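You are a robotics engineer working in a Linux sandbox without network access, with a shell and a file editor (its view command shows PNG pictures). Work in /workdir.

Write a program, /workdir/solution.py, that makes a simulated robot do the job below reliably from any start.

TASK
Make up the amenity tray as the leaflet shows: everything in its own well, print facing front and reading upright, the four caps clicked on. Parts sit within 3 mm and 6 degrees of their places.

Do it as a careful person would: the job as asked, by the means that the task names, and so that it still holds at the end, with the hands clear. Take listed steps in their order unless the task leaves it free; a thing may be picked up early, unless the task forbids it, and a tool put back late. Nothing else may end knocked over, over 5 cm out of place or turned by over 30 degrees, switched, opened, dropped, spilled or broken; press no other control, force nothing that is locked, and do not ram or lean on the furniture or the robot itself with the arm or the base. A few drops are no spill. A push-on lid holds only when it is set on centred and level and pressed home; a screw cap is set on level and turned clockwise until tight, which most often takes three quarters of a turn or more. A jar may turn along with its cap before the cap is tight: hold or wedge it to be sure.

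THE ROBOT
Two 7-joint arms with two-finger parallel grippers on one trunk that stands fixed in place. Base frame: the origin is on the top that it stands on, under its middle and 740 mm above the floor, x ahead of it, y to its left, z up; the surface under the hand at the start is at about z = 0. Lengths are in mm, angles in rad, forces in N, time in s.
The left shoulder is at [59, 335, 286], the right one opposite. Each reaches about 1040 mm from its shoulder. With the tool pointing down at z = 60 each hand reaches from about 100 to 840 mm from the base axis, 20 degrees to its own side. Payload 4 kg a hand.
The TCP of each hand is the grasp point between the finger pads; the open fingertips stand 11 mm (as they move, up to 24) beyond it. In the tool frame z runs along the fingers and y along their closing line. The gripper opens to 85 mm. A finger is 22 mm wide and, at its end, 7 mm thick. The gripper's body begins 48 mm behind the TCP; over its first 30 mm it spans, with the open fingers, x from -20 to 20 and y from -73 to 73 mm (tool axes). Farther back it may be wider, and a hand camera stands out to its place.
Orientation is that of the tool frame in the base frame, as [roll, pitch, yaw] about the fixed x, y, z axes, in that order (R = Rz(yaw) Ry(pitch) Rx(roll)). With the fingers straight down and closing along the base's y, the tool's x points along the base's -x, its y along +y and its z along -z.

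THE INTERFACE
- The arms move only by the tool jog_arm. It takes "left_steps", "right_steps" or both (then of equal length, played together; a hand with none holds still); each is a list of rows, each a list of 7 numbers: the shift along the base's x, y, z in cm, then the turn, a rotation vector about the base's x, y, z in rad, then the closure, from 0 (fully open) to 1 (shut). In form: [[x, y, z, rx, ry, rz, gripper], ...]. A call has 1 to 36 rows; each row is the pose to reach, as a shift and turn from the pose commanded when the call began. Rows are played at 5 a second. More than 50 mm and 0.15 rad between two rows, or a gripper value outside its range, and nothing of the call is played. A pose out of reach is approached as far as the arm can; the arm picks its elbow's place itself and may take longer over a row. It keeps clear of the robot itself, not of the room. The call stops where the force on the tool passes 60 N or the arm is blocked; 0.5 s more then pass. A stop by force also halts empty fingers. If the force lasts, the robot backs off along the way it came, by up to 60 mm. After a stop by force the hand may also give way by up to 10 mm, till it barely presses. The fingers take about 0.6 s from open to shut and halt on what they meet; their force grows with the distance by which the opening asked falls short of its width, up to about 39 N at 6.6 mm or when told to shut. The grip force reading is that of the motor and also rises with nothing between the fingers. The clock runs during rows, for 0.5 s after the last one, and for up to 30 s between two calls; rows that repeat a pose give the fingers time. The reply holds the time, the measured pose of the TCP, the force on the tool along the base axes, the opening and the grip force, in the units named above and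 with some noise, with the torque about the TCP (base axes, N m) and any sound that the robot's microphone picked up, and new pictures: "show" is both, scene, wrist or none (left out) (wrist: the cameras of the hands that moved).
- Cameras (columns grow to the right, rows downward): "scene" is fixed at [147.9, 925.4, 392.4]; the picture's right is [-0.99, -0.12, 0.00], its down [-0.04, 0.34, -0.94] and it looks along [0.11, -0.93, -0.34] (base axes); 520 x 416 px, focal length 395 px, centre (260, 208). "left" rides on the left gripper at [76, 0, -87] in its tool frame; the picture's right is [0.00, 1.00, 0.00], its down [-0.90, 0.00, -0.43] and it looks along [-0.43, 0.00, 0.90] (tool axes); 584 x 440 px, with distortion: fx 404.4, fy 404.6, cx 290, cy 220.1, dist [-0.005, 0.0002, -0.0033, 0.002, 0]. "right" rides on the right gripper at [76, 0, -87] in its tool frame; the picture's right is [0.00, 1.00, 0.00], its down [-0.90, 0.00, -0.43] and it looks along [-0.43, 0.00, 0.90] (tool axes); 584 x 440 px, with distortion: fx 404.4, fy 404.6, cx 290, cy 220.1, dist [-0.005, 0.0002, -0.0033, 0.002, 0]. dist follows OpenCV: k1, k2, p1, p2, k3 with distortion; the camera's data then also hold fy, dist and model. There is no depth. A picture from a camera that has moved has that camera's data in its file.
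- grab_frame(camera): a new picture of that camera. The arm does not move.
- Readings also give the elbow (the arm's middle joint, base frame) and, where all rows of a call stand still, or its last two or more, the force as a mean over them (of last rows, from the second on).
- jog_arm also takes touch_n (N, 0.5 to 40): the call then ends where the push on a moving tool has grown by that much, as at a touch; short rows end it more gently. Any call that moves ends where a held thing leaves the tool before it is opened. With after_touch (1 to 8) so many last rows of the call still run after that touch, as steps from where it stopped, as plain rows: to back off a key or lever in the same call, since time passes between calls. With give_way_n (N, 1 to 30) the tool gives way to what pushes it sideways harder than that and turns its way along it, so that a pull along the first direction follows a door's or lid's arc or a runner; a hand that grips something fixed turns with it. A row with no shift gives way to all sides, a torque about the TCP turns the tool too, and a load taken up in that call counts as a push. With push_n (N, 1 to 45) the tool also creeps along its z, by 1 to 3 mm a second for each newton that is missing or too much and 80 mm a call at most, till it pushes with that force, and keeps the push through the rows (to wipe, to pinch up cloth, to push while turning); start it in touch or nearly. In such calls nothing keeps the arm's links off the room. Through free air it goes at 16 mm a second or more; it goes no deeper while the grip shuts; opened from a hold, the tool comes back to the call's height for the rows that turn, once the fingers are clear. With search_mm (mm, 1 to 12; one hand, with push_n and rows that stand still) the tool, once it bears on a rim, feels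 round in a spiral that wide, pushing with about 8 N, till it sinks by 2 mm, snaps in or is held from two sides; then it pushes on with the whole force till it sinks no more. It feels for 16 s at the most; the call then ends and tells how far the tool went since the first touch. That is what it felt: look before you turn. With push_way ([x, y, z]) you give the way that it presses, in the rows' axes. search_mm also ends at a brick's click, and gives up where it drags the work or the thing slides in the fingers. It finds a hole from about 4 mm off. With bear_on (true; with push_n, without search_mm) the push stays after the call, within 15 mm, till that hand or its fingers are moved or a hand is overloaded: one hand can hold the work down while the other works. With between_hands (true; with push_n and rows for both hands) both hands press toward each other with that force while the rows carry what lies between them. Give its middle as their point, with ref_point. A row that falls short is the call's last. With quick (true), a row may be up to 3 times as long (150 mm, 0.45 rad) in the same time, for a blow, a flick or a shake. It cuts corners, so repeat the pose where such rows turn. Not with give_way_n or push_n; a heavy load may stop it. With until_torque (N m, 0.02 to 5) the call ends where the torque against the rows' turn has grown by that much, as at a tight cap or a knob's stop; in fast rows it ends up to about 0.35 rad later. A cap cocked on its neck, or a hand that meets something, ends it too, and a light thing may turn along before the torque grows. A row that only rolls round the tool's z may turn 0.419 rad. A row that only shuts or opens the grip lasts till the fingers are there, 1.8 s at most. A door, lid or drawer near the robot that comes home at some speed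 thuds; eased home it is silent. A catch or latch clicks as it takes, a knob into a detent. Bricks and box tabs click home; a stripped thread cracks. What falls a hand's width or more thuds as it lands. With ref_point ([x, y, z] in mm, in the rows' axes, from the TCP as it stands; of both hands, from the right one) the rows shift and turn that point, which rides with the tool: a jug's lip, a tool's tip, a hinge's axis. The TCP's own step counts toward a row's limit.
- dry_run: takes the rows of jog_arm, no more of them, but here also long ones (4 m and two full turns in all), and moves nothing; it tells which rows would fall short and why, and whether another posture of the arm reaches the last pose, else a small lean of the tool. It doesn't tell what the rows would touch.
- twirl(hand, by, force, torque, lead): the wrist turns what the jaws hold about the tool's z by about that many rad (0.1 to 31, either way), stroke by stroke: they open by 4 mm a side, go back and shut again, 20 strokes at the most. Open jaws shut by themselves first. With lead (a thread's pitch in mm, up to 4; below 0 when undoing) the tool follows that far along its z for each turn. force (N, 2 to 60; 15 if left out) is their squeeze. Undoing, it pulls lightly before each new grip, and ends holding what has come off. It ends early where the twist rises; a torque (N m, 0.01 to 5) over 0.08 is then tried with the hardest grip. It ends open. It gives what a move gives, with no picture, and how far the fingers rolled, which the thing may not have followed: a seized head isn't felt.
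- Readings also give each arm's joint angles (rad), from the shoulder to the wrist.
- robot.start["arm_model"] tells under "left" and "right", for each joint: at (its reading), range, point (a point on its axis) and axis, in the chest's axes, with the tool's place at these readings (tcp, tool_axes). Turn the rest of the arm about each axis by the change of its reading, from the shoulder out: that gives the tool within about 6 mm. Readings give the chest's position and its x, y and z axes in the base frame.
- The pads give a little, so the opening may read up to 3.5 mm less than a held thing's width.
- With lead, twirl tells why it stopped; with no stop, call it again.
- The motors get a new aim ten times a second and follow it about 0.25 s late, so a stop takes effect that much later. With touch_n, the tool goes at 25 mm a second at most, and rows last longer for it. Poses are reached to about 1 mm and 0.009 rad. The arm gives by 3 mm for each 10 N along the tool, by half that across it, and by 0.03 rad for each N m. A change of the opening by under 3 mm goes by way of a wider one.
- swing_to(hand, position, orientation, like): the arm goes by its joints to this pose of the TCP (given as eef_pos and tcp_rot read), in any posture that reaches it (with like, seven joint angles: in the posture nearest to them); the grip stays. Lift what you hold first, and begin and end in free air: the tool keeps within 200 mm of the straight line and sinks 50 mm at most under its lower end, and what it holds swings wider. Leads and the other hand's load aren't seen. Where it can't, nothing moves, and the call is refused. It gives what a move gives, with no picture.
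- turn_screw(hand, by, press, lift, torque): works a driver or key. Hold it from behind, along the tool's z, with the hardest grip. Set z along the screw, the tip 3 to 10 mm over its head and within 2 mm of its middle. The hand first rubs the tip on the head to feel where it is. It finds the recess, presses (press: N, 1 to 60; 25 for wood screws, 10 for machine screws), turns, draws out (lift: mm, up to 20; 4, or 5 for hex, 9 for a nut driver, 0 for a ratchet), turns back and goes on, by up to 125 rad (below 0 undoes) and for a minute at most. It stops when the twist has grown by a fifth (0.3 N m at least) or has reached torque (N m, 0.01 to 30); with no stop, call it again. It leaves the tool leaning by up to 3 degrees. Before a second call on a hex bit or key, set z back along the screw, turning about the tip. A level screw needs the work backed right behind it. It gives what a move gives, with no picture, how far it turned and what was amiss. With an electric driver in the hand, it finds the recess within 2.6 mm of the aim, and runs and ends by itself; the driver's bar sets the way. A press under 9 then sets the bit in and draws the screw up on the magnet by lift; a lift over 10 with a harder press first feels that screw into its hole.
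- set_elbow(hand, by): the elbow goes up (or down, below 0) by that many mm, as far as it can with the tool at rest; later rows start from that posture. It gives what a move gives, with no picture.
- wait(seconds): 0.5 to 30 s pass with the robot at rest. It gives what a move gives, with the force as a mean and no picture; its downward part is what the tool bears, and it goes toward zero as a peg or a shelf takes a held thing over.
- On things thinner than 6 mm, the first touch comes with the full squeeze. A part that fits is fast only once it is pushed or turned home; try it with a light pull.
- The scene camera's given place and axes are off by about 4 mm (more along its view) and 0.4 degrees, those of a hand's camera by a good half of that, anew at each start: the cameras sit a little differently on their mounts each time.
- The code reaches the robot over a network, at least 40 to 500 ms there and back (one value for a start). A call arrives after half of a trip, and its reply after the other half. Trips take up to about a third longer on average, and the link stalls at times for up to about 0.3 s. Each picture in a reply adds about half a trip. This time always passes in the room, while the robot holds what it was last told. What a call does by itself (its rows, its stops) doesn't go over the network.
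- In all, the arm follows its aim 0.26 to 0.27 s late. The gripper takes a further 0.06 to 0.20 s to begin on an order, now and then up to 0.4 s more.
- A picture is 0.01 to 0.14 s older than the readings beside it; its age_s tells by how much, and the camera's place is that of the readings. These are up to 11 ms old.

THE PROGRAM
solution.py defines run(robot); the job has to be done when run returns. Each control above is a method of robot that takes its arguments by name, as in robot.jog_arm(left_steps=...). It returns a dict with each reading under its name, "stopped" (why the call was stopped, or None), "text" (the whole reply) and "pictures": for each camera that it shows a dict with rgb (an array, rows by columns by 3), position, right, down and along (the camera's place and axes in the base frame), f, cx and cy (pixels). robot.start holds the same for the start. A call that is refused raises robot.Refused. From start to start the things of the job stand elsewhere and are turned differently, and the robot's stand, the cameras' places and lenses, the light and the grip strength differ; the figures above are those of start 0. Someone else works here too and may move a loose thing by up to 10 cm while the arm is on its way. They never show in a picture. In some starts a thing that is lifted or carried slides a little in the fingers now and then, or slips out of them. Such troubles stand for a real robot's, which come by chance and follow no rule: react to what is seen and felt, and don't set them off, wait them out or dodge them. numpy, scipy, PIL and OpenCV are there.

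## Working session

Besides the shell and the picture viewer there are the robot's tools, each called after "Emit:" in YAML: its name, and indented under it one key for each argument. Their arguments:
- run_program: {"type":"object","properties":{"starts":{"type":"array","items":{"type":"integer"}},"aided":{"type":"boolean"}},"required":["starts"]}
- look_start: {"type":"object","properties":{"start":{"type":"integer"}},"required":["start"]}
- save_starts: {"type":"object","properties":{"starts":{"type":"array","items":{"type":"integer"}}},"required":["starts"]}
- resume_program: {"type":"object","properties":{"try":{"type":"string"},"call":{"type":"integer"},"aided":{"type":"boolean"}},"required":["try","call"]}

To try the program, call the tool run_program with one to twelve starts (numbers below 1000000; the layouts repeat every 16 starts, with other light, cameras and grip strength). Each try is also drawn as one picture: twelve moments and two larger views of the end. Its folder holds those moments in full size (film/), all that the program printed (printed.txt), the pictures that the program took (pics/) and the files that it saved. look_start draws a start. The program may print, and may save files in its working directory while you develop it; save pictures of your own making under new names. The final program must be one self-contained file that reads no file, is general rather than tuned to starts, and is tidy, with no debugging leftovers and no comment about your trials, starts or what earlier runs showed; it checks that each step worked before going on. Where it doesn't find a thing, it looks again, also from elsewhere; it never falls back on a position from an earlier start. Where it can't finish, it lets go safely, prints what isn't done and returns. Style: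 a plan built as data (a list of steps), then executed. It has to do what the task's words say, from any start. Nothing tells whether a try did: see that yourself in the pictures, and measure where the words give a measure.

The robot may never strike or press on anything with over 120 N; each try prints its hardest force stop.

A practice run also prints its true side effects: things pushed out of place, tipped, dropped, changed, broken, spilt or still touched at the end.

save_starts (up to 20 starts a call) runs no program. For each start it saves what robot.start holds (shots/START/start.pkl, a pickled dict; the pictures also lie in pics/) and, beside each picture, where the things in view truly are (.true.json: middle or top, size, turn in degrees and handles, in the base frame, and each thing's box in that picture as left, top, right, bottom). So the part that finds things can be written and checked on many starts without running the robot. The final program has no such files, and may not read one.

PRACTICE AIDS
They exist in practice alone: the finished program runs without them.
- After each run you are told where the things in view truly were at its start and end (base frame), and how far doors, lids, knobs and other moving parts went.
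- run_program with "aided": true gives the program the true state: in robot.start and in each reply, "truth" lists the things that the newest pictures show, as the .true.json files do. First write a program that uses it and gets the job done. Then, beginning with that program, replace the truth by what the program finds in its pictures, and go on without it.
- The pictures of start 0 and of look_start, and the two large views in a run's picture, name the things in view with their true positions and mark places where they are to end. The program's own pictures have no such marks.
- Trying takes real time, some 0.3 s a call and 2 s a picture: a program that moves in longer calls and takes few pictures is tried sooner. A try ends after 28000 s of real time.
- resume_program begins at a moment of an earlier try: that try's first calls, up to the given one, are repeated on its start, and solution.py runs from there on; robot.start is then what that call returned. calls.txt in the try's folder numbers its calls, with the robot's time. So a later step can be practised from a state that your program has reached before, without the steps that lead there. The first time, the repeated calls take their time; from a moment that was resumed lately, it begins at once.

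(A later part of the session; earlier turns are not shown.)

```bash
cd /workdir && cat src/f_arm.py src/g_plan.py src/h_room.py
```

```text
# ------------------------------------------------------------------ the arms

UPPER_ARM, FOREARM, WRIST_TO_TCP = 421.0, 314.0, 309.5
SHOULDERS = {"left": np.array([60.0, 330.0, 286.0]), "right": np.array([60.0, -330.0, 286.0])}
REST_JOINTS = [-0.8, 0.2, 0.0, 1.6, 0.0, 1.3, 2.0]
ROBOT_BODY = [
    *(cylinder(52, 0, 180, x, y) for x, y, _ in SHOULDERS.values()),
    *(cylinder(72, 180, 345, x, y) for x, y, _ in SHOULDERS.values()),
    cylinder(56, 0, 100),
    Solid(shift(-10, 0, 113), (103, 38, 20)),
    cylinder(26, 0, 900).moved(shift(z=110) @ turn(Y * -0.22)),
]


class Arm:
    """One arm: what it can reach, what it reads, and its moves along lists of poses."""

    def __init__(self, robot, side):
        self.robot, self.side = robot, side
        self.shoulder = SHOULDERS[side]
        self.outward = np.sign(self.shoulder[1])
        self.reply = robot.start
        self.aim = self.pose
        self.opening = FULL_OPENING
        self.lens_fix = np.eye(4)
        self.colour_cast = np.zeros(2)
        self.heard = ""
        self.rest = standing(330, self.outward * 600, self.outward * 1.9, 330) @ DOWN

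    def read(self, name):
        return self.reply[f"{self.side}_{name}"]

    @property
    def pose(self):
        return make_pose(Rotation.from_euler("xyz", self.read("tcp_rot")).as_matrix(), self.read("eef_pos"))

    def posture(self, poses):
        """With the elbow up: the wrist's distance from the shoulder, its bend and its roll."""
        along = poses[..., :3, 2]
        span = poses[..., :3, 3] - along * WRIST_TO_TCP - self.shoulder
        reach, way = length(span), unit(span)
        cosine = np.clip((UPPER_ARM ** 2 + reach ** 2 - FOREARM ** 2) / (2 * UPPER_ARM * reach), -1, 1)[..., None]
        elbow = UPPER_ARM * (way * cosine + unit(Z - way * way[..., 2:]) * np.sqrt(1 - cosine ** 2))
        forearm = unit(span - elbow)
        local = np.einsum("...i,...ij->...j", forearm, poses[..., :3, :3])
        roll = self.outward * np.arctan2(-local[..., 1], local[..., 0])
        return reach, np.arccos(np.clip(local[..., 2], -1, 1)), roll

    def reaches(self, poses):
        reach, bend, _ = self.posture(poses)
        return (reach > 252) & (reach < 715) & (bend > 0.25) & (bend < 1.95)

    def rows(self, poses):
        closure = round(1 - self.opening / FULL_OPENING, 3)
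        rows, last = [], np.zeros(3)
        for pose in poses:
            vector = turn_vector(pose @ inverse(self.aim))
            last = min((vector + unit(vector) * 2 * np.pi * k for k in (0, -1, 1)), key=lambda v: length(v - last))
            rows.append([*np.round((pose - self.aim)[:3, 3] / 10, 2).tolist(), *np.round(last, 4).tolist(), closure])
        return rows

    def could_follow(self, poses, onward=()):
        sparse = [*poses[::-max(3, len(poses) // 30 + 1)][::-1], *onward]
        try:
            return "fall short" not in self.robot.dry_run(**{f"{self.side}_steps": self.rows(sparse)})["text"]
        except self.robot.Refused:
            return False

    def follow(self, poses, **options):
        """Play one row for each pose; the options hold for the last call. Gives why it stopped, or None."""
        poses = list(poses)
        while poses:
            rows = self.rows(poses[:36])
            count = next((i for i, row in enumerate(rows) if length(np.array(row[3:6])) > 3.0), len(rows))
            aim, poses = poses[count - 1], poses[count:]
            try:
                self.reply = self.robot.jog_arm(**{f"{self.side}_steps": rows[:count]}, **({} if poses else options))
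            except self.robot.Refused as refusal:
                raise Trouble(str(refusal)) from refusal
            self.heard += str(self.reply.get("heard") or "")
            miss = max(length((self.pose - aim)[:3, 3]), 100 * angle_between(self.pose, aim))
            self.aim = self.pose if miss > 3 or self.reply["stopped"] else aim
            if miss > 8 or self.reply["stopped"]:
                return self.reply["stopped"] or "the arm fell short"
        return None

    def line(self, goal, step=40.0, **options):
        """Move straight to a pose near by."""
        vector, way = turn_vector(goal @ inverse(self.aim)), (goal - self.aim)[:3, 3]
        count = int(max(length(way) / step, length(vector) / 0.13)) + 1
        return self.follow([make_pose((turn(vector * t) @ self.aim)[:3, :3], self.aim[:3, 3] + way * t)
                            for t in np.arange(1, count + 1) / count], **options)

    def settle(self, goal, point, within=0.6, tries=4):
        """Correct the aim till the readings put `point` (tool frame) straight over its place at the goal."""
        for _ in range(tries):
            miss = carry(goal, point) - carry(self.pose, point)
            twist = turn_vector(goal @ inverse(self.pose))
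            if length(miss) > 6 or length(twist) > 0.06:
                raise Trouble("the hand did not get where it should be")
            if length(miss[:2]) < within and abs(miss[2]) < 1.5 and np.max(np.abs(twist)) < 0.006:
                return
            pivot = carry(self.aim, point)
            self.follow([shift(*(pivot + 0.7 * miss)) @ turn(0.7 * twist) @ shift(*-pivot) @ self.aim])

    def grip(self, opening):
        self.opening = float(np.clip(opening, 0.0, FULL_OPENING))
        self.follow([self.aim] * 2)

    @property
    def grips_something(self):
        return self.read("width") > self.opening + 1.2

    @property
    def twist(self):
        """How far the upper arm has wound up about its own axis."""
        return abs(self.read("joint angles")[2])

    def unwind(self):
        """Swing to the rest pose, in the posture that leaves the joints most room."""
        with suppress(self.robot.Refused):
            self.reply = self.robot.swing_to(
                hand=self.side, position=self.rest[:3, 3].tolist(), like=REST_JOINTS,
                orientation=Rotation.from_matrix(self.rest[:3, :3]).as_euler("xyz").tolist())
            self.aim = self.pose

    def route(self, stops, winding=0, swung=False, step=46):
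        """Poses through the stops, straight or swung round the shoulder, with so many extra full turns."""
        def numbers(pose):
            offset, yaw = pose[:3, 3] - self.shoulder, yaw_of(pose @ DOWN)
            bearing = np.arctan2(offset[1], offset[0]) if swung else 0.0
            lean = turn_vector(turn(Z * -bearing) @ pose @ DOWN @ turn(Z * (bearing - yaw)))
            return np.r_[carry(turn(Z * -bearing), offset), lean, bearing, yaw]

        def pose_at(n):
            return shift(*self.shoulder) @ turn(Z * n[6]) @ nudge(n[:6]) @ turn(Z * (n[7] - n[6])) @ DOWN

        knots, poses = [numbers(stop) for stop in stops], [stops[0]]
        for a, b in zip(knots, knots[1:]):
            d = b - a
            d[7] = wrap(d[7]) + winding * 2 * np.pi
            far = length(d[:3]) + abs(d[6]) * max(a[0], b[0])
            angle = abs(d[7]) + length(d[3:6]) + abs(d[6]) * max(length(a[3:6]), length(b[3:6]))
            count = int(np.ceil(max(far / step, angle / 0.14) - 1e-3))
            poses += [pose_at(a + d * (i + 1) / count) for i in range(count)]
        return np.array(poses)

    def roll_needed(self, poses):
        """The farthest that the last joint would have to go on this route."""
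        roll = np.unwrap(self.posture(poses)[2])
        if np.allclose(poses[0], self.aim):
            roll += 2 * np.pi * np.round((self.read("joint angles")[6] - roll[0]) / (2 * np.pi))
        return max(abs(roll[-1]), np.max(np.abs(roll)) - 0.8)


# ------------------------------------------------------------------ planning moves

CRUISE = 108.0  # above everything that stands on the table or the tray
LANE, STANDOFF, LIFT = 380.0, 75.0, 26.0
PICK_PLAY, RELEASE_PLAY = 16, 7


def looking_at(point, heading, slant, distance, roll=0.0):
    """The tool's pose that has the point in the free middle of the hand's picture, seen so far off the vertical."""
    eye = shift(*point) @ turn(Z * heading) @ turn(Y * -slant) @ shift(z=distance) @ turn(Z * roll)
    return eye @ turn(Y * 0.36) @ DOWN @ shift(*-CAMERA)


@dataclass
class Hold:
    """A way to take a part to a target: the tool's pose in the part's frame at either end."""
    arm: Arm
    width: float
    first: np.ndarray
    last: np.ndarray  # differs from the first by a turn that the part's symmetry allows
    target: np.ndarray


def stance_cost(arm, tool, opening, solids, ground):
    """How awkward it is to come to this pose and to leave it again; infinite if it can't be done."""
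    if tool[2, 2] > -0.24 or abs(tool[2, 1]) > 0.6:
        return np.inf
    sweep = np.array([tool @ shift(z=-back) for back in (0, 20, 45, STANDOFF)] + [shift(z=up) @ tool for up in (30, 100)])
    points, radii = hand_balls(min(opening, FULL_OPENING))
    if not arm.reaches(sweep).all() or clearance(carry(tool, points), radii, ground) < 1.2:
        return np.inf
    gap = clearance(carry(sweep, points), radii, solids, 12.0)
    if gap < 2:
        return np.inf
    reach, bend, roll = arm.posture(tool)
    lean = lean_of(tool @ DOWN)
    return ((12 - gap) ** 2 / 12 + 4 * lean + 20 * max(lean - 0.8, 0) + 4 * max(abs(roll) - 2.6, 0)
            + 5 * max(0.5 - bend, 0) + max(reach - 620, 285 - reach, 0) / 15)


def drawn_up(kind, grasp, width, pose):
    """The grasp, drawn up the part as far as keeps the fingertips clear of what the part lies on."""
    points, radii = hand_balls(width)
    lack = kind.shape.foot(pose) + 1.3 - carry(pose @ grasp, points[radii == 0])[:, 2].min()
    up = pose[2, :3] - grasp[:3, 1] * (pose[2, :3] @ grasp[:3, 1])
    return shift(*up * max(lack, 0) / max(up @ up, 0.1)) @ grasp


def choose_hold(arms, part, targets, solids, ground):
    """The least awkward hold that takes the part to one of the targets (pairs of cost and pose), or None."""
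    kind = part.kind

    def easiest(arm, pose, grasp, opening, shunned=()):
        count = kind.turns if abs(pose[2, 2]) > 0.99 else 1
        twins = [turn(Z * 2 * np.pi * i / count) for i in range(count)]
        costs = [stance_cost(arm, pose @ twin @ grasp, opening, solids, ground) for twin in twins]
        costs = [cost + 0.1 * angle_between(pose @ twin @ grasp, arm.aim)
                 + sum(1 + 8 * np.exp(-(angle_between(twin @ grasp, hold.first) / 0.5) ** 2)
                       for hold in shunned if hold.arm is arm) if cost < np.inf else cost
                 for cost, twin in zip(costs, twins)]
        return min(costs), twins[np.argmin(costs)]

    picks = []
    for (reluctance, width, grasp), arm in itertools.product(kind.grasps, arms):
        grasp = drawn_up(kind, grasp, width, part.pose)
        cost, twin = easiest(arm, part.pose, grasp, width + PICK_PLAY, part.failed_holds)
        picks.append((reluctance + cost + max(-arm.outward * part.middle[1], 0) / 100, arm, width, grasp, twin))
    best, lowest = None, np.inf
    for (extra, target), (cost, arm, width, grasp, twin) in itertools.product(targets, sorted(picks, key=lambda p: p[0])):
        if cost + extra < lowest:
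            grasp = drawn_up(kind, grasp, width, target)
            more, last_twin = easiest(arm, target, grasp, width + RELEASE_PLAY)
            if (cost + extra + more < lowest
                    and stance_cost(arm, part.pose @ twin @ grasp, width + PICK_PLAY, solids, ground) < np.inf):
                best, lowest = Hold(arm, width, twin @ grasp, last_twin @ grasp, target), cost + extra + more
    return best


def clear_routes(arm, start, goal, solids, load=()):
    """Lists of poses that take the hand, and the edges of its load, clear of everything to the goal."""
    points, radii = hand_balls(round(max(arm.opening, arm.read("width"))))
    points, radii = np.vstack([points, *load]), np.r_[radii, np.zeros(len(load))]

    def is_clear(poses, ends, margin):
        needed = min(clearance(carry(poses[ends], points), radii, solids, 16.0) - 1, margin)
        return arm.reaches(poses[2:]).all() and clearance(carry(poses, points), radii, solids, 16.0) >= needed

    def exits(pose, level, margin):
        """Ways up to a level and, if need be, aside and on to the open lane down the middle of the table."""
        for share, aside in itertools.product((0, 0.5, 1), (0, 90, -90)):
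            for back in (0, STANDOFF):
                drawn = pose @ shift(z=-back)
                up = shift(z=max(level - np.min(carry(drawn, points)[:, 2] - radii), 0)) @ drawn
                across = share * (LANE - carry(up, -120 * Z)[0])
                poses = arm.route([pose, drawn, up, shift(y=aside) @ up, shift(across, aside) @ up])
                if is_clear(poses, [0], margin):
                    yield poses
                    break

    direct = arm.route([start, goal], step=20)
    if len(direct) < 6 and is_clear(direct, [0, -1], 12):
        yield direct
    for margin, level in itertools.product((12, 1.5), (CRUISE, CRUISE + 70, 290, 380)):
        pairs = itertools.product(exits(start, level, margin), exits(goal, level, margin))
        for (out, back), swung, winding in itertools.product(
                sorted(pairs, key=lambda pair: sum(map(len, pair))), (False, True), (0, -1, 1)):
            across = arm.route([out[-1], back[-1]], winding, swung)
            poses = np.concatenate([out, across[1:], back[::-1][1:]])
            if arm.roll_needed(poses) < 3.3 and is_clear(across, [0, -1], margin):
                yield poses


# ------------------------------------------------------------------ what is known of the room

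class Room:
    """Where the tray, the parts and the fixtures are, as the pictures last showed them."""

    def __init__(self, parts):
        self.parts = parts
        self.tray = self.table = self.in_hand = None
        self.fixtures = ROBOT_BODY + [block(600, 2000, 275).moved(shift(x=880))]  # the leaflet is somewhere there
        self.card_block = []
        self.tray_seen_by = {}

    def named(self, name):
        return next((part for part in self.parts if part.name == name), None)

    def goal(self, part):
        """Where the part is to end: in its well, or on the part that takes it."""
        under = self.named(part.rests_on)
        return self.tray @ part.place if under is None else under.pose @ inverse(under.place) @ part.place

    def obstacles(self, *but):
        return self.fixtures + self.card_block + [s for part in self.parts if part not in but for s in part.solids]

    def solids(self, *but):
        return self.obstacles(*but) + ([] if self.tray is None else [TRAY.moved(self.tray)])

    def mates(self, part):
        """The parts that this one rests on or carries when the tray is made up."""
        return [other for other in self.parts if other.placed and (other.name == part.rests_on or other.rests_on == part.name)]

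    def surroundings(self, part):
        """What a hand has to keep away from as it handles a part, and what its fingertips may come close to."""
        mates = self.mates(part)
        return self.obstacles(part, *mates), [TABLE, TRAY.moved(self.tray), *(s for mate in mates for s in mate.solids)]

    def free_spots(self, part):
        """Places on the table with room round them, in easy reach of a hand that also reaches the part's goal."""
        spots = np.array([spot for spot in MAP_CELLS[::8, ::8].reshape(-1, 3) if self.on_table(spot, 100) and spot[0] > 180])
        strays = [cylinder(120, 0, 90, *other.last_place[:2]) for other in self.parts
                  if other.pose is None and other.last_place is not None]
        room = np.min([solid.distance(spots + 5 * Z) for solid in self.solids(part) + strays], 0)
        goal = carry(self.tray, part.place[:3, 3])
        strain = np.min([np.abs(length((spots - shoulder)[:, :2]) - 430) + 5 * max(length((goal - shoulder)[:2]) - 620, 0)
                         for shoulder in SHOULDERS.values()], 0)
        cost = strain + 0.4 * length(spots - part.middle) - 3 * np.minimum(room, 150)
        cost[room < part.kind.shape.size.max() / 2 + 30] = np.inf
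        for _ in range(4):
            spot = spots[np.argmin(cost)]
            if cost.min() < np.inf:
                yield spot
            cost[length(spots - spot) < 200] = np.inf

    def stages(self, part):
        """Where the part could be set down for a new hold, as pairs of cost and pose; upright is cheapest."""
        stages = []
        if part.kind is CARD:
            stages = [(14, solid.pose @ standing(0, 0, yaw, CARD_FOOT - solid.pose[2, 3]))
                      for solid in self.card_block for yaw in (0, np.pi)]
        for (number, spot), (holds, rest), yaw in itertools.product(
                enumerate(self.free_spots(part)), part.kind.rests, np.radians(range(0, 360, 45))):
            if np.abs(rest[:2, :3] @ part.kind.shape.size).min() > 10:
                stages.append((14 + 30 * holds + 2 * number, standing(*spot[:2], yaw) @ rest))
        return sorted(stages, key=lambda stage: stage[0])

    def on_table(self, place, margin):
        return cv2.pointPolygonTest(self.table, (float(place[0]), float(place[1])), True) > margin

    def map_out(self, views):
        """Find the table, the wall behind it, the leaflet and the tray. Tells whether they were all seen."""
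        tray, tray_mark = find_tray(views)
        leaflet, leaflet_mark = find_leaflet(views)
        if tray_mark < 0.45 or leaflet_mark < 0.35:
            return False
        self.tray, self.table = tray, find_table(views)
        wall = block(200, 4000, 2000).moved(shift(x=self.table[..., 0].max() + 100))
        self.fixtures = [*ROBOT_BODY, wall, *(solid.moved(leaflet) for solid in LEAFLET_SOLIDS)]
        return True

    def sight_tray(self, views, guess=None, calibrate=False):
        """Measure the tray again. Gives the share of its edges that were found; an even one if too few are in view."""
        guess = self.tray if guess is None else guess
        if sum(view.sees(carry(guess, TRAY_EDGES[0]), self.obstacles(), 10).sum() for view in views) < 35:
            return 0.5
        tray, share = fit_tray(views, guess, self.obstacles(), calibrate)
        if share > 0.5:
            self.move_tray(tray)
            self.tray_seen_by[views[0].arm] = tray
        return share

    def move_tray(self, tray):
        for part in self.parts:
            if part.placed:
                part.pose = tray @ inverse(self.tray) @ part.pose
        self.tray = tray

    def hand_over(self, arm):
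        """The arms' readings differ a little, so each one works with the tray as it last saw it itself."""
        tray = self.tray_seen_by.get(arm)
        if tray is not None and length((tray - self.tray)[:3, 3]) < 7:
            self.move_tray(tray)

    def sight_parts(self, view):
        """Bring the loose parts up to date with a picture."""
        loose = [part for part in self.parts if not part.placed and part is not self.in_hand]
        for sort in dict.fromkeys((part.kind, part.colour) for part in loose):
            self.sight_twins(view, [part for part in loose if (part.kind, part.colour) == sort])

    def sight_twins(self, view, twins):
        """Look for parts that are alike, both where they were and standing anywhere on the table."""
        like, solids = twins[0], self.solids(*twins)
        found, gone = [], []
        for part in twins:
            part.in_view = False
            share = 0 if part.pose is None else share_in_view(view, part, part.pose, self.obstacles(*twins))
            if share > 0.55:
                pose, mark = sighting(view, part, part.pose, solids, 3.0)
                found.append((pose, mark + (0.5 if part.has_fallen else 0.15)))
                gone += [part] * int(share > 0.9 and mark < 0.4)
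        rest = shift(z=CARD_FOOT if like.kind is CARD else 0)
        for guess in glass_guesses(view, 0.0) if like.kind is GLASS else patch_guesses(view, like, rest):
            if (any(twin.pose is None or length(twin.middle - guess[:3, 3]) < 180 for twin in twins)
                    and TRAY.moved(self.tray).distance(guess[:3, 3] + 9 * Z) > 0
                    and self.has_room(like, guess, solids, 8) and share_in_view(view, like, guess, solids) > 0.7):
                found.append(sighting(view, like, guess, solids))
        for pose, mark in sorted(found, key=lambda pair: -pair[1]):
            if mark >= 1 and twins and self.has_room(like, pose, self.obstacles(*twins, *self.mates(like)), 4):
                middle = carry(pose, like.kind.shape.middle)
                part = min(twins, key=lambda twin: 30 if twin.pose is None else length(twin.middle - middle))
                twins.remove(part)
                self.note(part, pose)
        for part in set(gone) & set(twins):
            part.pose = None

    def has_room(self, part, pose, solids, overlap):
        """Whether the part could be there: over the table, and not inside something else."""
        shape = part.kind.shape
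        inner = carry(pose, shape.middle + 0.6 * (shape.points[::3] - shape.middle))
        return self.on_table(inner.mean(0), 0) and clearance(inner, 0, solids) > -overlap

    def note(self, part, pose):
        """Keep a part's new pose; if it was moved, its print has to be read again."""
        if part.pose is not None:
            pose = turned_like(part, pose, part.pose)
        part.print_seen = part.print_seen and part.pose is not None and distance_between(part, pose, part.pose) < 10
        part.pose, part.in_view = pose, True
        part.last_place = part.middle
        if part.kind is CARD and abs(pose[2, 3] - CARD_FOOT) < 0.1 and not part.has_fallen:
            self.card_block = [CARD_BLOCK.moved(pose @ shift(z=-CARD_FOOT))]
```

```bash
cd /workdir && cat src/i_job.py
```

```text
# ------------------------------------------------------------------ the job

# Where the left hand looks to see its half of the table (x, y, heading, slant); the right one mirrors it.
SURVEY = [(480, 130, 0.0, 0.2), (500, 520, 0.7, 0.2), (320, 440, 1.6, 0.1), (130, 600, 2.8, 0.25), (150, 140, 3.3, 0.3)]
# Looks at the tray that tell how the camera sits on the hand: heading, place along the tray, distance.
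CALIBRATION = [(3.9, 0, 340), (3.0, -60, 240), (1.6, 60, 240), (0.6, -60, 330)]
ATTEMPTS = 12


class Job:
    """Carries out the plan, step by step, with one arm at work and the other one parked."""

    def __init__(self, robot, plan):
        self.plan, self.room = plan, Room(plan)
        self.arms = [Arm(robot, side) for side in SHOULDERS]
        self.view = None
        self.held = None  # the pose of the part in the hand, in the tool frame

    # -------------------------------------------------------------- moving

    def routes(self, arm, start, goal, part=None):
        load = () if part is None else carry(self.held, part.kind.shape.points[::5])
        return clear_routes(arm, start, goal, [TABLE, *self.room.solids(part)], load)

    def has_route(self, arm, start, goal, part=None):
        return next(self.routes(arm, start, goal, part), None) is not None

    def travel(self, arm, goal, look=False, onward=()):
        """Take a hand to a pose by a clear route, such that it can go on from there to the onward poses."""
        def route():
            routes = itertools.islice(self.routes(arm, arm.aim, goal, self.room.in_hand), 0, 15, 3)
            return next((list(poses) for poses in routes if arm.could_follow(poses, onward)), None)

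        poses = arm is self.arm and (goal is arm.rest or arm.twist < 2.0) and route()
        if not poses and goal is not arm.rest:
            self.park()
            self.arm = arm
            self.room.hand_over(arm)
            poses = route()
        if not poses:
            raise NoWay(f"the {arm.side} hand has no clear way")
        stopped = arm.follow([*poses, goal, goal], show="wrist") if look else arm.follow(poses)
        if stopped:
            raise Trouble(stopped)
        if look:
            self.view = View(arm)
        return self.view

    def park(self):
        arm = self.arm
        try:
            self.travel(arm, arm.rest)
        except NoWay:
            arm.line(shift(z=max(arm.rest[2, 3] - arm.aim[2, 3], 0)) @ arm.aim)
        if arm.twist > 0.8 or length((arm.aim - arm.rest)[:3, 3]) > 20:
            arm.unwind()

    # -------------------------------------------------------------- looking

    def look_from(self, point, stances, suits):
        """Look at a point from the first of these tool poses that is free and whose eye suits."""
        solids = [TABLE, *self.room.solids()]
        points, radii = hand_balls(FULL_OPENING)
        ways = ((arm, pose) for pose in stances for arm in sorted(self.arms, key=lambda arm: arm is not self.arm)
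                if arm.outward * point[1] > -250 and arm.reaches(pose) and suits(carry(pose, CAMERA))
                and clearance(carry(pose, points), radii, solids) > 20 and self.has_route(arm, arm.rest, pose))
        for arm, pose in itertools.islice(ways, 6):
            with suppress(NoWay):
                self.room.sight_parts(self.travel(arm, pose, look=True))
                return True
        return False

    def look_at(self, point, heading, distance):
        """Look at a point from above and a little from one side, if a hand can."""
        stances = (looking_at(point, heading + aside, slant, distance + more, roll)
                   for slant, more, aside, roll in itertools.product(
                       (0.45, 0.25, 0.05), (0, 90), (0, 0.5, -0.5), (0, 1.5, -1.5, np.pi)))
        return self.look_from(point, stances, lambda eye: in_sight(eye, point[None], self.room.fixtures).all())

    def can_read(self, part, eye):
        spots = carry(part.pose, part.kind.lettering.spots[::6, ::6])
        return faces_eye(part, part.pose, eye) and in_sight(eye, spots, self.room.solids(part)).mean() > 0.65

    def look_at_print(self, part, off_front=0.0):
        face = part.pose @ part.kind.lettering.face
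        front = np.arctan2(face[1, 1] - 3 * face[1, 2], face[0, 1] - 3 * face[0, 2]) + off_front
        stances = (looking_at(face[:3, 3], front + aside, slant, distance, roll)
                   for aside, roll, slant, distance in itertools.product(
                       (0, 0.35, -0.35, 0.8, -0.8, 2.2, -2.2), (0, 1.2, -1.2, np.pi), (0.7, 0.55, 0.42), (250, 310, 380)))
        return self.look_from(part.middle, stances, lambda eye: self.can_read(part, eye))

    def survey_views(self, distance=510):
        for arm, (x, y, heading, slant) in itertools.product(self.arms, SURVEY):
            with suppress(NoWay):
                yield self.travel(arm, looking_at((x, y * arm.outward, 0), heading * arm.outward, slant, distance), look=True)

    def survey(self):
        """Look over the whole table, calibrate both cameras on the tray, and find the parts."""
        for self.arm in self.arms:
            self.arm.line(shift(z=max(370 - self.arm.aim[2, 3], 0)) @ self.arm.aim)
            self.park()
        for distance in (510, 560, 470):
            views = list(self.survey_views(distance))
            for arm in self.arms:
                arm.colour_cast = colour_cast([view for view in views if view.arm is arm])
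            if self.room.map_out(views) and all(self.calibrate(arm) for arm in self.arms[::-1]):
                for view in views:
                    self.room.sight_parts(view)
                return
        raise Trouble("the tray and the leaflet were not both found")

    def calibrate(self, arm):
        views = []
        for heading, along, distance in CALIBRATION:
            point = carry(self.room.tray, np.array([along * arm.outward, 0, TRAY_TOP]))
            with suppress(NoWay):
                views.append(self.travel(arm, looking_at(point, heading * arm.outward, 0.36, distance), look=True))
        return len(views) > 1 and self.room.sight_tray(views, calibrate=True) > 0.6

    def search(self, part):
        """Look for a part from above where it was last seen, then all over the table."""
        if part.last_place is not None:
            for heading in (0.0, 2.1, -2.1):
                if self.look_at(part.last_place, heading, 400) and part.in_view:
                    return
        for view in self.survey_views():
            self.room.sight_parts(view)
            if part.in_view:
                return
        raise Trouble("it is nowhere to be seen")

    def read(self, part):
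        """Find out which way the print faces, going round the part if need be."""
        doubts, hidden = lookalikes(part, (0, 120, 240, 60, 180, 300)), []
        for needed in np.linspace(0.42, 0.28, 9):
            if not doubts:
                break
            part.pose = turned_like(part, part.pose, doubts[0])
            doubts = [pose for pose in doubts if print_normal(part, pose) @ print_normal(part, part.pose) < 0.9]
            if not self.look_at_print(part):
                hidden.append(part.pose)
                continue
            if not part.in_view:
                raise Trouble("it is no longer where it was")
            pose, mark = read_print(self.view, part, self.room.solids(part))
            if mark > needed and faces_eye(part, pose, self.view.eye):
                part.pose, part.print_seen = pose, True
                return
            if mark > 0.25:
                doubts.insert(0, pose)
        if hidden:
            part.pose = turned_like(part, part.pose, hidden[0])
            part.print_seen = not part.kind.shape.round and lean_of(part.pose) < 0.8

    def search_tray(self):
        """Look at the tray from high up, and follow it if it has been moved."""
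        room = self.room
        if self.look_at(room.tray[:3, 3], 0.0, 480) and room.sight_tray([self.view]) < 0.65:
            room.sight_tray([self.view], find_tray([self.view])[0])

    # -------------------------------------------------------------- handling

    def plan_hold(self, part):
        """A hold that takes the part to its goal or, failing that, to where it can be taken anew."""
        room, goal = self.room, self.room.goal(part)
        known = part.print_seen or not part.kind.lettering
        hold = choose_hold(self.arms, part, [(0, goal)] * known + room.stages(part), *room.surroundings(part))
        if hold is None:
            raise Trouble("no hand can get at it")
        return hold, hold.target is goal

    def pick(self, part, hold):
        """Take hold of the part, once the pictures show that it is still there, and lift it."""
        room, arm, kind = self.room, hold.arm, part.kind
        planned, was_read, tool = part.pose, part.print_seen, part.pose @ hold.first
        self.held = inverse(hold.last)
        if not (self.has_route(arm, arm.rest, tool @ shift(z=-STANDOFF))
                and self.has_route(arm, shift(z=LIFT) @ tool, shift(z=LIFT) @ hold.target @ hold.last, part)):
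            raise NoWay(f"the {arm.side} hand would have no clear way with it")
        room.sight_parts(self.travel(arm, tool @ shift(z=-STANDOFF), look=True, onward=[tool]))
        if not part.in_view or distance_between(part, part.pose, planned) > 10 or part.print_seen != was_read:
            raise Trouble("it is no longer where it was")
        tool = part.pose @ hold.first
        if stance_cost(arm, tool, hold.width + PICK_PLAY, *room.surroundings(part)) == np.inf:
            raise Trouble("something is in the way")
        arm.opening = min(hold.width + PICK_PLAY, FULL_OPENING)
        arm.follow([tool @ shift(z=-STANDOFF)] * 2)
        if arm.line(tool, touch_n=5) and length((arm.pose - tool)[:3, 3]) > 3:
            raise Trouble("the fingers did not get to it")
        arm.settle(tool, Z * fingertip(hold.width), within=0.9)
        arm.follow([arm.aim], show="wrist")
        self.view = View(arm)
        sighting(self.view, part, part.pose, room.solids(part), 1.5)
        off = inverse(arm.pose) @ tool
        arm.grip(hold.width - kind.squeeze)
        if not arm.grips_something or abs(arm.read("width") - hold.width + 0.5) > 3:
            raise Trouble(f"the fingers closed to {arm.read('width')} mm")
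        self.held = nudge([off[0, 3], 0, off[2, 3], 0, turn_vector(off)[1], 0]) @ self.held
        room.in_hand = part
        stopped = arm.line(shift(z=LIFT) @ arm.aim, step=10)
        if stopped:
            raise Trouble(stopped)

    def measure_load(self, part):
        """See how the part now sits in the fingers."""
        view = self.view
        across = view.tool[:3, 1]
        pinch = standing(0, 0, np.arctan2(-across[0], across[1]))
        pinch[:3, 3] = carry(view.tool, Z * (fingertip(view.opening) - part.kind.bite))
        pose, support = fit_part([view], part, view.tool @ self.held, pinch, (0.6, 0.4, 3, 0.003, 0.03, 0.004), [])
        self.held = inverse(view.tool) @ pose

    def set_down(self, part, stage=None):
        """Carry the part over its goal or a stage, lower it till it sits, and let go."""
        arm, room = self.arm, self.room

        def goal(up=0.0):
            return shift(z=up) @ (room.goal(part) if stage is None else stage) @ inverse(self.held)

        for _ in range(3):
            self.travel(arm, goal(LIFT), look=True, onward=[goal()])
            if not arm.grips_something:
                raise Trouble("it has left the fingers")
            self.measure_load(part)
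            part.pose = arm.pose @ self.held
            if stage is None and room.sight_tray([self.view]) < 0.3:
                raise Trouble("the tray is not where it was")
            arm.line(goal(part.kind.sink + 5))
            arm.settle(goal(part.kind.sink + 5), self.held[:3, 3])
            if self.lower(part, goal(), click=part.kind is CAP and stage is None):
                part.pose = goal() @ self.held
                part.last_place = part.middle
                return self.let_go()
            arm.line(shift(z=10) @ arm.aim)
        raise Trouble("it does not go in")

    def lower(self, part, goal, click):
        """Go down to the first touch, feel for the way in if it bears on a rim, and click a cap on."""
        arm = self.arm

        def is_in():
            return (arm.pose @ self.held - goal @ self.held)[2, 3] < 0.45 * part.kind.sink

        arm.heard = ""
        arm.line(shift(z=-4) @ goal, step=2.5, touch_n=3)
        if arm.grips_something and not is_in():
            arm.follow([arm.aim] * 3, push_n=8, search_mm=3, push_way=[0, 0, -1])
            if part.kind is BOTTLE and is_in():
                arm.line(arm.pose @ self.held @ turn(Z * yaw_of(goal @ inverse(arm.pose))) @ inverse(self.held))
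        for push in (28, 40):
            if click and arm.grips_something and is_in() and "snap" not in arm.heard:
                arm.follow([arm.aim] * 8, push_n=push, push_way=[0, 0, -1])
                arm.aim = arm.pose
        if not arm.grips_something:
            raise Trouble("it has left the fingers")
        return is_in() and ("snap" in arm.heard or not click)

    def let_go(self):
        """Open the fingers a little, draw them back, and look."""
        arm = self.arm
        arm.grip(arm.read("width") + RELEASE_PLAY)
        self.room.in_hand = None
        arm.line(arm.aim @ shift(z=-STANDOFF), step=25)
        arm.opening = FULL_OPENING
        arm.follow([arm.aim] * 3, show="wrist")
        self.view = View(arm)

    def check(self, part):
        """See that the part sits in its place, with its print to the front; where in doubt, look again."""
        room, twists, seen = self.room, [], None
        part.placed = True
        for look in range(4):
            part.pose = room.goal(part)
            if look and part.kind.lettering:
                self.look_at_print(part, (0.0, 0.15, -0.15)[look - 1])
            elif look:
                self.look_at(part.middle, 2.1 * look, 270)
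            view, others = self.view, room.obstacles(part, *room.mates(part))
            if share_in_view(view, part, part.pose, others) < 0.6 or part.kind.lettering and not self.can_read(part, view.eye):
                continue
            room.sight_tray([view])
            goal = part.pose
            part.pose, mark = sighting(view, part, goal, others if part.kind is CAP else room.solids(part), 1.0)
            if mark < 0.7 or length((part.pose - goal)[:3, 3]) > 3.3:
                continue
            if not part.kind.lettering:
                return
            pose, mark = read_print(view, part, room.solids(part))
            if mark > 0.3:
                twists.append(turn_vector(inverse(goal) @ pose))
                seen = part.pose = make_pose((goal @ turn(np.median(twists, 0)))[:3, :3], pose[:3, 3])
                if np.degrees(angle_between(seen, goal)) < (2.6 if len(twists) == 1 else 3.3):
                    return
        part.placed = part.in_view = False
        part.pose, part.print_seen = seen, seen is not None
        raise Trouble("it does not sit in its place" if seen is None else "its print is not to the front")

    def recover(self, part):
        """After a trouble, set down what is still held, and get the hand open and clear."""
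        room, arm = self.room, self.arm
        if room.in_hand and arm.grips_something:
            part.pose = arm.pose @ self.held
            opening, surroundings = round(arm.read("width")) + RELEASE_PLAY, room.surroundings(part)
            stages = [(cost + stance_cost(arm, stage @ inverse(self.held), opening, *surroundings), stage)
                      for cost, stage in room.stages(part)]
            for cost, stage in sorted(stages, key=lambda pair: pair[0])[:24:4]:
                with suppress(Trouble):
                    if cost < np.inf and room.in_hand and arm.grips_something:
                        self.set_down(part, stage)
                        self.search_tray()
        if room.in_hand:
            part.pose = arm.pose @ self.held
            if arm.grips_something:
                arm.line(shift(z=-part.kind.shape.foot(part.pose) - 4) @ arm.aim, step=12, touch_n=3)
            part.last_place, part.pose, part.has_fallen = part.middle * (1, 1, 0) + 15 * Z, None, True
        if self.arm.opening < FULL_OPENING:
            self.let_go()

    # -------------------------------------------------------------- the plan

    def attempt(self, part):
        """Find the part and bring it to its place, or at least to where it is easier to take."""
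        if part.pose is None or part.failed_holds and not part.in_view:
            self.search(part)
        if part.kind.lettering and not part.print_seen and not (part.kind.shape.round and lean_of(part.pose) > 0.3):
            self.read(part)
        hold, to_goal = self.plan_hold(part)
        part.failed_holds.append(hold)
        self.pick(part, hold)
        self.set_down(part, None if to_goal else hold.target)
        part.failed_holds.clear()
        if to_goal:
            self.check(part)
        else:
            self.room.sight_parts(self.view)

    def do(self, part):
        """One step of the plan, tried till its check holds; a step that is done already is only checked."""
        for _ in range(ATTEMPTS):
            try:
                self.check(part) if part.placed else self.attempt(part)
            except Trouble as trouble:
                print(f"{part.name}: {trouble}")
                self.recover(part)
            if part.placed:
                return

    def run(self):
        self.survey()
        for part in self.plan + [part for part in self.plan if part.kind is BOTTLE]:
            if part.rests_on == "tray" or self.room.named(part.rests_on).placed:
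                self.do(part)
        self.park()


def run(robot):
    plan = make_plan()
    try:
        Job(robot, plan).run()
    except Trouble as trouble:
        print(f"Stopped: {trouble}")
    undone = [part.name for part in plan if not part.placed]
    print(f"Not done: {', '.join(undone)}." if undone else "The tray is made up.")
```

```bash
cd /workdir && cat dev_common.py dev_job.py dev_drop.py dev_photo.py off.py ed.py; ls runs
```

```text
import pickle, time
np.set_printoptions(suppress=True, precision=2, linewidth=200)
class Spy:
    """dev wrapper: keeps the truth and all pictures"""
    def __init__(s, robot):
        s.robot=robot; s.Refused=robot.Refused; s.start=robot.start; s.n=0; s.log=[]; s.truth={}; s.tag=''; s.note(robot.start)
    def note(s,r):
        if r.get('truth') and r.get('pictures'):
            s.last_truth=r['truth']
            for n in {t['name'] for t in r['truth']}: s.truth[n]=[t for t in r['truth'] if t['name']==n]
        if r.get('pictures'):
            s.log.append(dict(r,call=s.n,tag=s.tag,pictures={k:dict(v,rgb=cv2.imencode('.png',np.asarray(v['rgb']))[1]) for k,v in r['pictures'].items()}))
    def __getattr__(s,k):
        def f(**kw):
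            r=getattr(s.robot,k)(**kw); s.n+=1; s.text=r.get('text',''); s.note(r); return r
        return f
    def save(s): pickle.dump(s.log,open('log.pkl','wb'))
def true_pose(t): return standing(t['centre'][0],t['centre'][1],np.radians(t['yaw']),t['foot_top_z'][0])
def extra(r): return {k:v for k,v in r.items() if not any(w in k for w in('left_','right_','chest','text','truth','pictures','joints allow')) and v is not None}
def six(P): return np.r_[P[:3,3],np.degrees(turn_vector(P))]

# ---- dev tracing
_T={}
def note(*a):
    _T['f'].write('%4d %3d '%(_T['spy'].n,len(_T['spy'].log)-2)+' '.join(('%.2f'%x if isinstance(x,(float,np.floating)) else str(x)) for x in a)+'\n'); _T['f'].flush()
_print=print
def print(*a): note('PRINT',*a)
def truth_of(part,pose):
    tr=[t for t in getattr(_T['spy'],'last_truth',[]) if ('black cap' if part.kind is CAP else 'glass' if part.kind is GLASS else part.name) in t['name']]
    if not tr or pose is None: return ''
    m=carry(pose,part.kind.shape.middle); t=min(tr,key=lambda t:length(np.array(t['centre'])-m))
    return 'TRUE-EST %s yaw %.1f tilt %s'%(np.round(np.array(t['centre'])-m,1),np.degrees(wrap(np.radians(t['yaw'])-yaw_of(pose))),t['tilt'])
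def hook(owner,name,post=None,pre=None):
    f=owner[name] if isinstance(owner,dict) else getattr(owner,name)
    def g(*a,**k):
        s=pre(*a,**k) if pre else None
        r=f(*a,**k)
        if post: post(r,s,*a,**k)
        return r
    if isinstance(owner,dict): owner[name]=g
    else: setattr(owner,name,g)
G=globals()
def _do(j,p,*a): _T['part']=p; _T['spy'].tag=p.name; note('=====',p.name,'t=%s'%j.arm.reply['clock'])
hook(Job,'do',pre=_do)
def _view(r,s,v,arm):
    j=_T.get('job'); _T['spy'].log[-1].update(fix=arm.lens_fix,cast=arm.colour_cast,poses={p.name:p.pose for p in j.plan},placed=[p.name for p in j.plan if p.placed],tray=j.room.tray,held=j.held,in_hand=j.room.in_hand and j.room.in_hand.name,fixtures=[(s.pose,s.half,s.radius) for s in j.room.fixtures+j.room.card_block],table=j.room.table)
hook(View,'__init__',_view)
hook(Job,'__init__',lambda r,s,j,*a:_T.update(job=j))
hook(Job,'survey',lambda r,s,j:note('survey',[six(a.lens_fix) for a in j.arms],six(j.room.tray)[[0,1,5]],'missing',[p.name for p in j.plan if p.pose is None]))
hook(G,'sighting',lambda r,s,v,p,g,*a,**k:p is _T.get('part') and (r[1]>.9 and (p.pose is None or length((r[0]-p.pose)[:3,3])>5) or a[1:]) and note('  sight%s'%(a[1:] or [''])[0],six(r[0]),'moved',six(inverse(g)@r[0])[[0,1,5]],'mark',r[1],'sup',_T['sup'],truth_of(p,r[0])))
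hook(G,'fit_part',lambda r,s,*a,**k:_T.update(sup=r[1]))
hook(G,'read_print',lambda r,s,v,p,*a:note('  print',six(inverse(p.pose)@r[0])[3:],r[1],truth_of(p,r[0])))
hook(G,'fit_tray',lambda r,s,v,t,*a,**k:note('  tray',six(inverse(t)@r[0])[[0,1,5]],r[1]))
hook(G,'choose_hold',lambda r,s,a,p,*b,**kw:note('  hold',r and (r.arm.side,r.width,six(p.pose@r.first@DOWN).round(),six(r.target@r.last@DOWN).round())))
hook(Job,'measure_load',lambda r,s,j,p:note('  load',six(inverse(s)@j.held),'sup',_T['sup'],'w',j.view.opening,truth_of(p,j.view.tool@j.held)),lambda j,p:j.held)
def _fol(r,s,arm,poses,**o):
    j=_T['job']; p=j.room.in_hand
    if r or 'push_n' in o or arm.reply.get('heard'):
        note('  move',{k:v for k,v in o.items() if k!='push_way'},six(inverse(j.room.goal(p))@arm.pose@j.held) if p else six(arm.pose@DOWN),'w',arm.read('width'),(r or '').split('): ')[-1][:45],arm.reply.get('heard') or '')
hook(Arm,'follow',_fol)
hook(Arm,'unwind',lambda r,s,a:note('  UNWIND',s,a.read('joint angles'),a.reply['stopped']),lambda a:a.read('joint angles'))
hook(Arm,'could_follow',lambda r,s,a,*b:r or note('  dry no',a.read('joint angles'),_T['spy'].text[-200:].replace('\n',' ')))
hook(Job,'check',pre=lambda j,p:note('  check'))
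_run=run
def run(robot):
    robot=Spy(robot); _T.update(spy=robot,f=open('trace.txt','w'))
    try: _run(robot)
    except Exception as e:
        import traceback; note('CRASH',traceback.format_exc()); _print('CRASH',repr(e)[:80])
    finally: robot.save()

# ---- dev only: let things fall in mid-carry, to gather pictures of fallen parts
_rng=np.random.default_rng()
_T['drop']=False; _T['dropped']=set()
def _sd(j,p,stage=None):
    if stage is None and p.name not in _T['dropped']:
        _T['dropped'].add(p.name); _T['drop']=_rng.random()<DROP_CHANCE(p)
hook(Job,'set_down',pre=_sd)
def _jog(s,**kw):
    f=Spy.__getattr__(s,'jog_arm'); key=[k for k in kw if k.endswith('_steps')][0]; rows=kw[key]
    if not _T['drop'] or len(rows)<9: return f(**kw)
    _T['drop']=False; k=int(_rng.integers(1,len(rows)-5)); g=rows[0][6]; w=_T['job'].arm.read('width')
    f(**{key:rows[:k]+[r[:6]+[max(1-(w+12)/85,0)] for r in rows[k:k+2]]})
    r=f(**{key:[[0,0,0,0,0,0,1-(w+12)/85],[0,0,3,0,0,0,1-(w+12)/85],[0,0,3,0,0,0,g],[0,0,3,0,0,0,g]]}); r['stopped']='DEV DROP row %d of %d'%(k,len(rows)); return r
Spy.jog_arm=_jog
DROP_CHANCE=lambda p: 0.6 if p.kind in (CAP,CARD,DISH,BOX) else 0.3 if p.kind is BOTTLE else 0.45
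_search=Job.search
def _s(j,p):
    if not p.has_fallen: return _search(j,p)
    _T['spy'].tag='drop '+p.name; j.room.in_hand=None; c=p.last_place; note('DROP at',c)
    j.room.parts=[q for q in j.room.parts if q is not p]
    j.look_at(c,0.,400)
    known=[q.middle for q in j.room.parts if q.pose is not None and q.kind is p.kind]
    tr=[t for t in _T['spy'].last_truth if ('black cap' if p.kind is CAP else 'glass' if p.kind is GLASS else p.name) in t['name'] and all(length(m-t['centre'])>8 for m in known)]
    t=None
    if tr: t=min(tr,key=lambda t:length(np.array(t['centre'])-c)); note('LANDED',t); c=np.array(t['centre'])
    if c[2]>0:
        for h in (0,2.1,-2.1): j.look_at(c,h,290)
    if t: j.room.fixtures=j.room.fixtures+[cylinder(p.kind.shape.size.max()/2 if t['tilt']>3 and p.kind is not KIT else p.kind.shape.size[1]/2,0,t['foot_top_z'][1],*c[:2])]
    raise KeyError
Job.search=_s
_d=Job.do
def _do2(j,p):
    if p not in j.room.parts: return
    try: _d(j,p)
    except KeyError as e: note('SKIP',repr(e))
Job.do=_do2
Room.named=lambda r,n: next((p for p in _T['job'].plan if p.name==n),None)
ATTEMPTS=4
import sys,glob,time
sys.path.insert(0,"/workdir")
from logs import *
from mont import mont
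for f in sorted(glob.glob('/workdir/src/*.py'))+['/workdir/dev_common.py']: exec(compile(open(f).read(),f,'exec'))
class R: pass
def views_of(d):
    log=load(d); R.start=log[0]; arms={s:Arm(R,s) for s in SHOULDERS}; vs=[]
    for r in log[1:]:
        a=arms[list(r['pictures'])[0]]; a.reply=r; v=View(a); v.r=r; v.tag=r['tag']; v.truth=r.get('truth'); v.d=d; vs.append(v)
    for a in arms.values():
        a.colour_cast=colour_cast([v for v in vs if v.arm is a][:5])
        for v in vs:
            if v.arm is a and 'fix' in v.r: a.lens_fix=v.r['fix']
        if not any('fix' in v.r for v in vs): fit_tray([v for v in vs if v.arm is a and v.tag in('calib','')],true_pose(log[0]['truth'][0]),[],True)
    return vs
def draw(im,v,shape,pose,col=(0,0,255),S=1,o=(0,0)):
    for q in v.project(carry(pose,shape.edges(carry(inverse(pose),v.eye))[0])):
        q=(q-o+.5)*S-.5
        if 0<=q[0]<im.shape[1]-1 and 0<=q[1]<im.shape[0]-1: im[int(q[1]+.5),int(q[0]+.5)]=col
def tname(p): return 'black cap' if p.kind is CAP else 'glass' if p.kind is GLASS else p.name
def job_views(d,idx=None):
    log=pickle.load(open(d+'/log.pkl','rb')); R.start=log[0]; vs={}
    for i,r in enumerate(log[1:]):
        if idx is not None and not (idx(r) if callable(idx) else i in idx): continue
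        for p in r['pictures'].values(): p['rgb']=cv2.imdecode(p['rgb'],1)
        side=list(r['pictures'])[0]; a=Arm(R,side); a.reply=r
        last=[q for q in log[1:] if side in q['pictures'] and 'fix' in q][-1]; a.lens_fix=last['fix']; a.colour_cast=last['cast']
        v=View(a); v.r=r; v.tag=r['tag']; v.truth=r.get('truth') or []; v.d=d; v.i=i; vs[i]=v
        k=r if r.get('table') is not None else next((q for q in log[i+1:] if q.get('table') is not None),last)
        room=v.room=Room(make_plan()); room.tray=k['tray']; room.table=k['table']; room.fixtures=[Solid(*s) for s in k['fixtures']]
        for p in room.parts: p.pose=k['poses'].get(p.name); p.placed=p.name in k['placed']
        room.in_hand=room.named(k['in_hand']); v.held=k['held']
    return vs
def tru(v,p):
    return [true_pose(t) for t in v.truth if tname(p) in t['name']]
def crop(v,p,poses,R=80,S=3,c=None):
    c=v.project(carry(poses[0],p.kind.shape.middle) if c is None else c); o=np.clip(c.astype(int)-R,0,v.size-2*R)
    im=cv2.resize(img(v.r)[o[1]:o[1]+2*R,o[0]:o[0]+2*R],None,fx=S,fy=S,interpolation=cv2.INTER_CUBIC)
    for pose,col in zip(poses,[(255,0,0),(0,255,0),(0,255,255),(255,0,255)]):
        for q in v.project(carry(pose,p.kind.shape.edges(carry(inverse(pose),v.eye))[0])): cv2.circle(im,tuple(np.round((q-o+.5)*S-.5).astype(int)),1,col,-1)
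    cv2.putText(im,'%s %d'%(v.d[5:],v.i),(3,14),0,.5,(0,255,255),1)
    return im
def sub(f,*pairs):
    import glob
    f=(glob.glob('/workdir/src/'+f+'*') or [f])[0]
    s=open(f).read()
    for a,b in zip(pairs[::2],pairs[1::2]):
        assert s.count(a)==1,(f,a,s.count(a))
        s=s.replace(a,b)
    open(f,'w').write(s)
def between(f,a,b,new):
    import glob
    f=(glob.glob('/workdir/src/'+f+'*') or [f])[0]
    s=open(f).read(); assert s.count(a)==1,(f,a,s.count(a)); i=s.index(a); j=s.index(b,i+1) if b else len(s)
    open(f,'w').write(s[:i]+new+s[j:])
002_start2
003_start2
004_start2
005_start2
006_start2
007_start0
007_start10
007_start12
007_start15
007_start7
008_start0
009_start0
009_start1
009_start4
010_start0
010_start2
010_start3
010_start4
010_start5
010_start6
010_start7
010_start8
011_start10
011_start11
011_start13
011_start14
011_start15
011_start3
011_start5
011_start9
```

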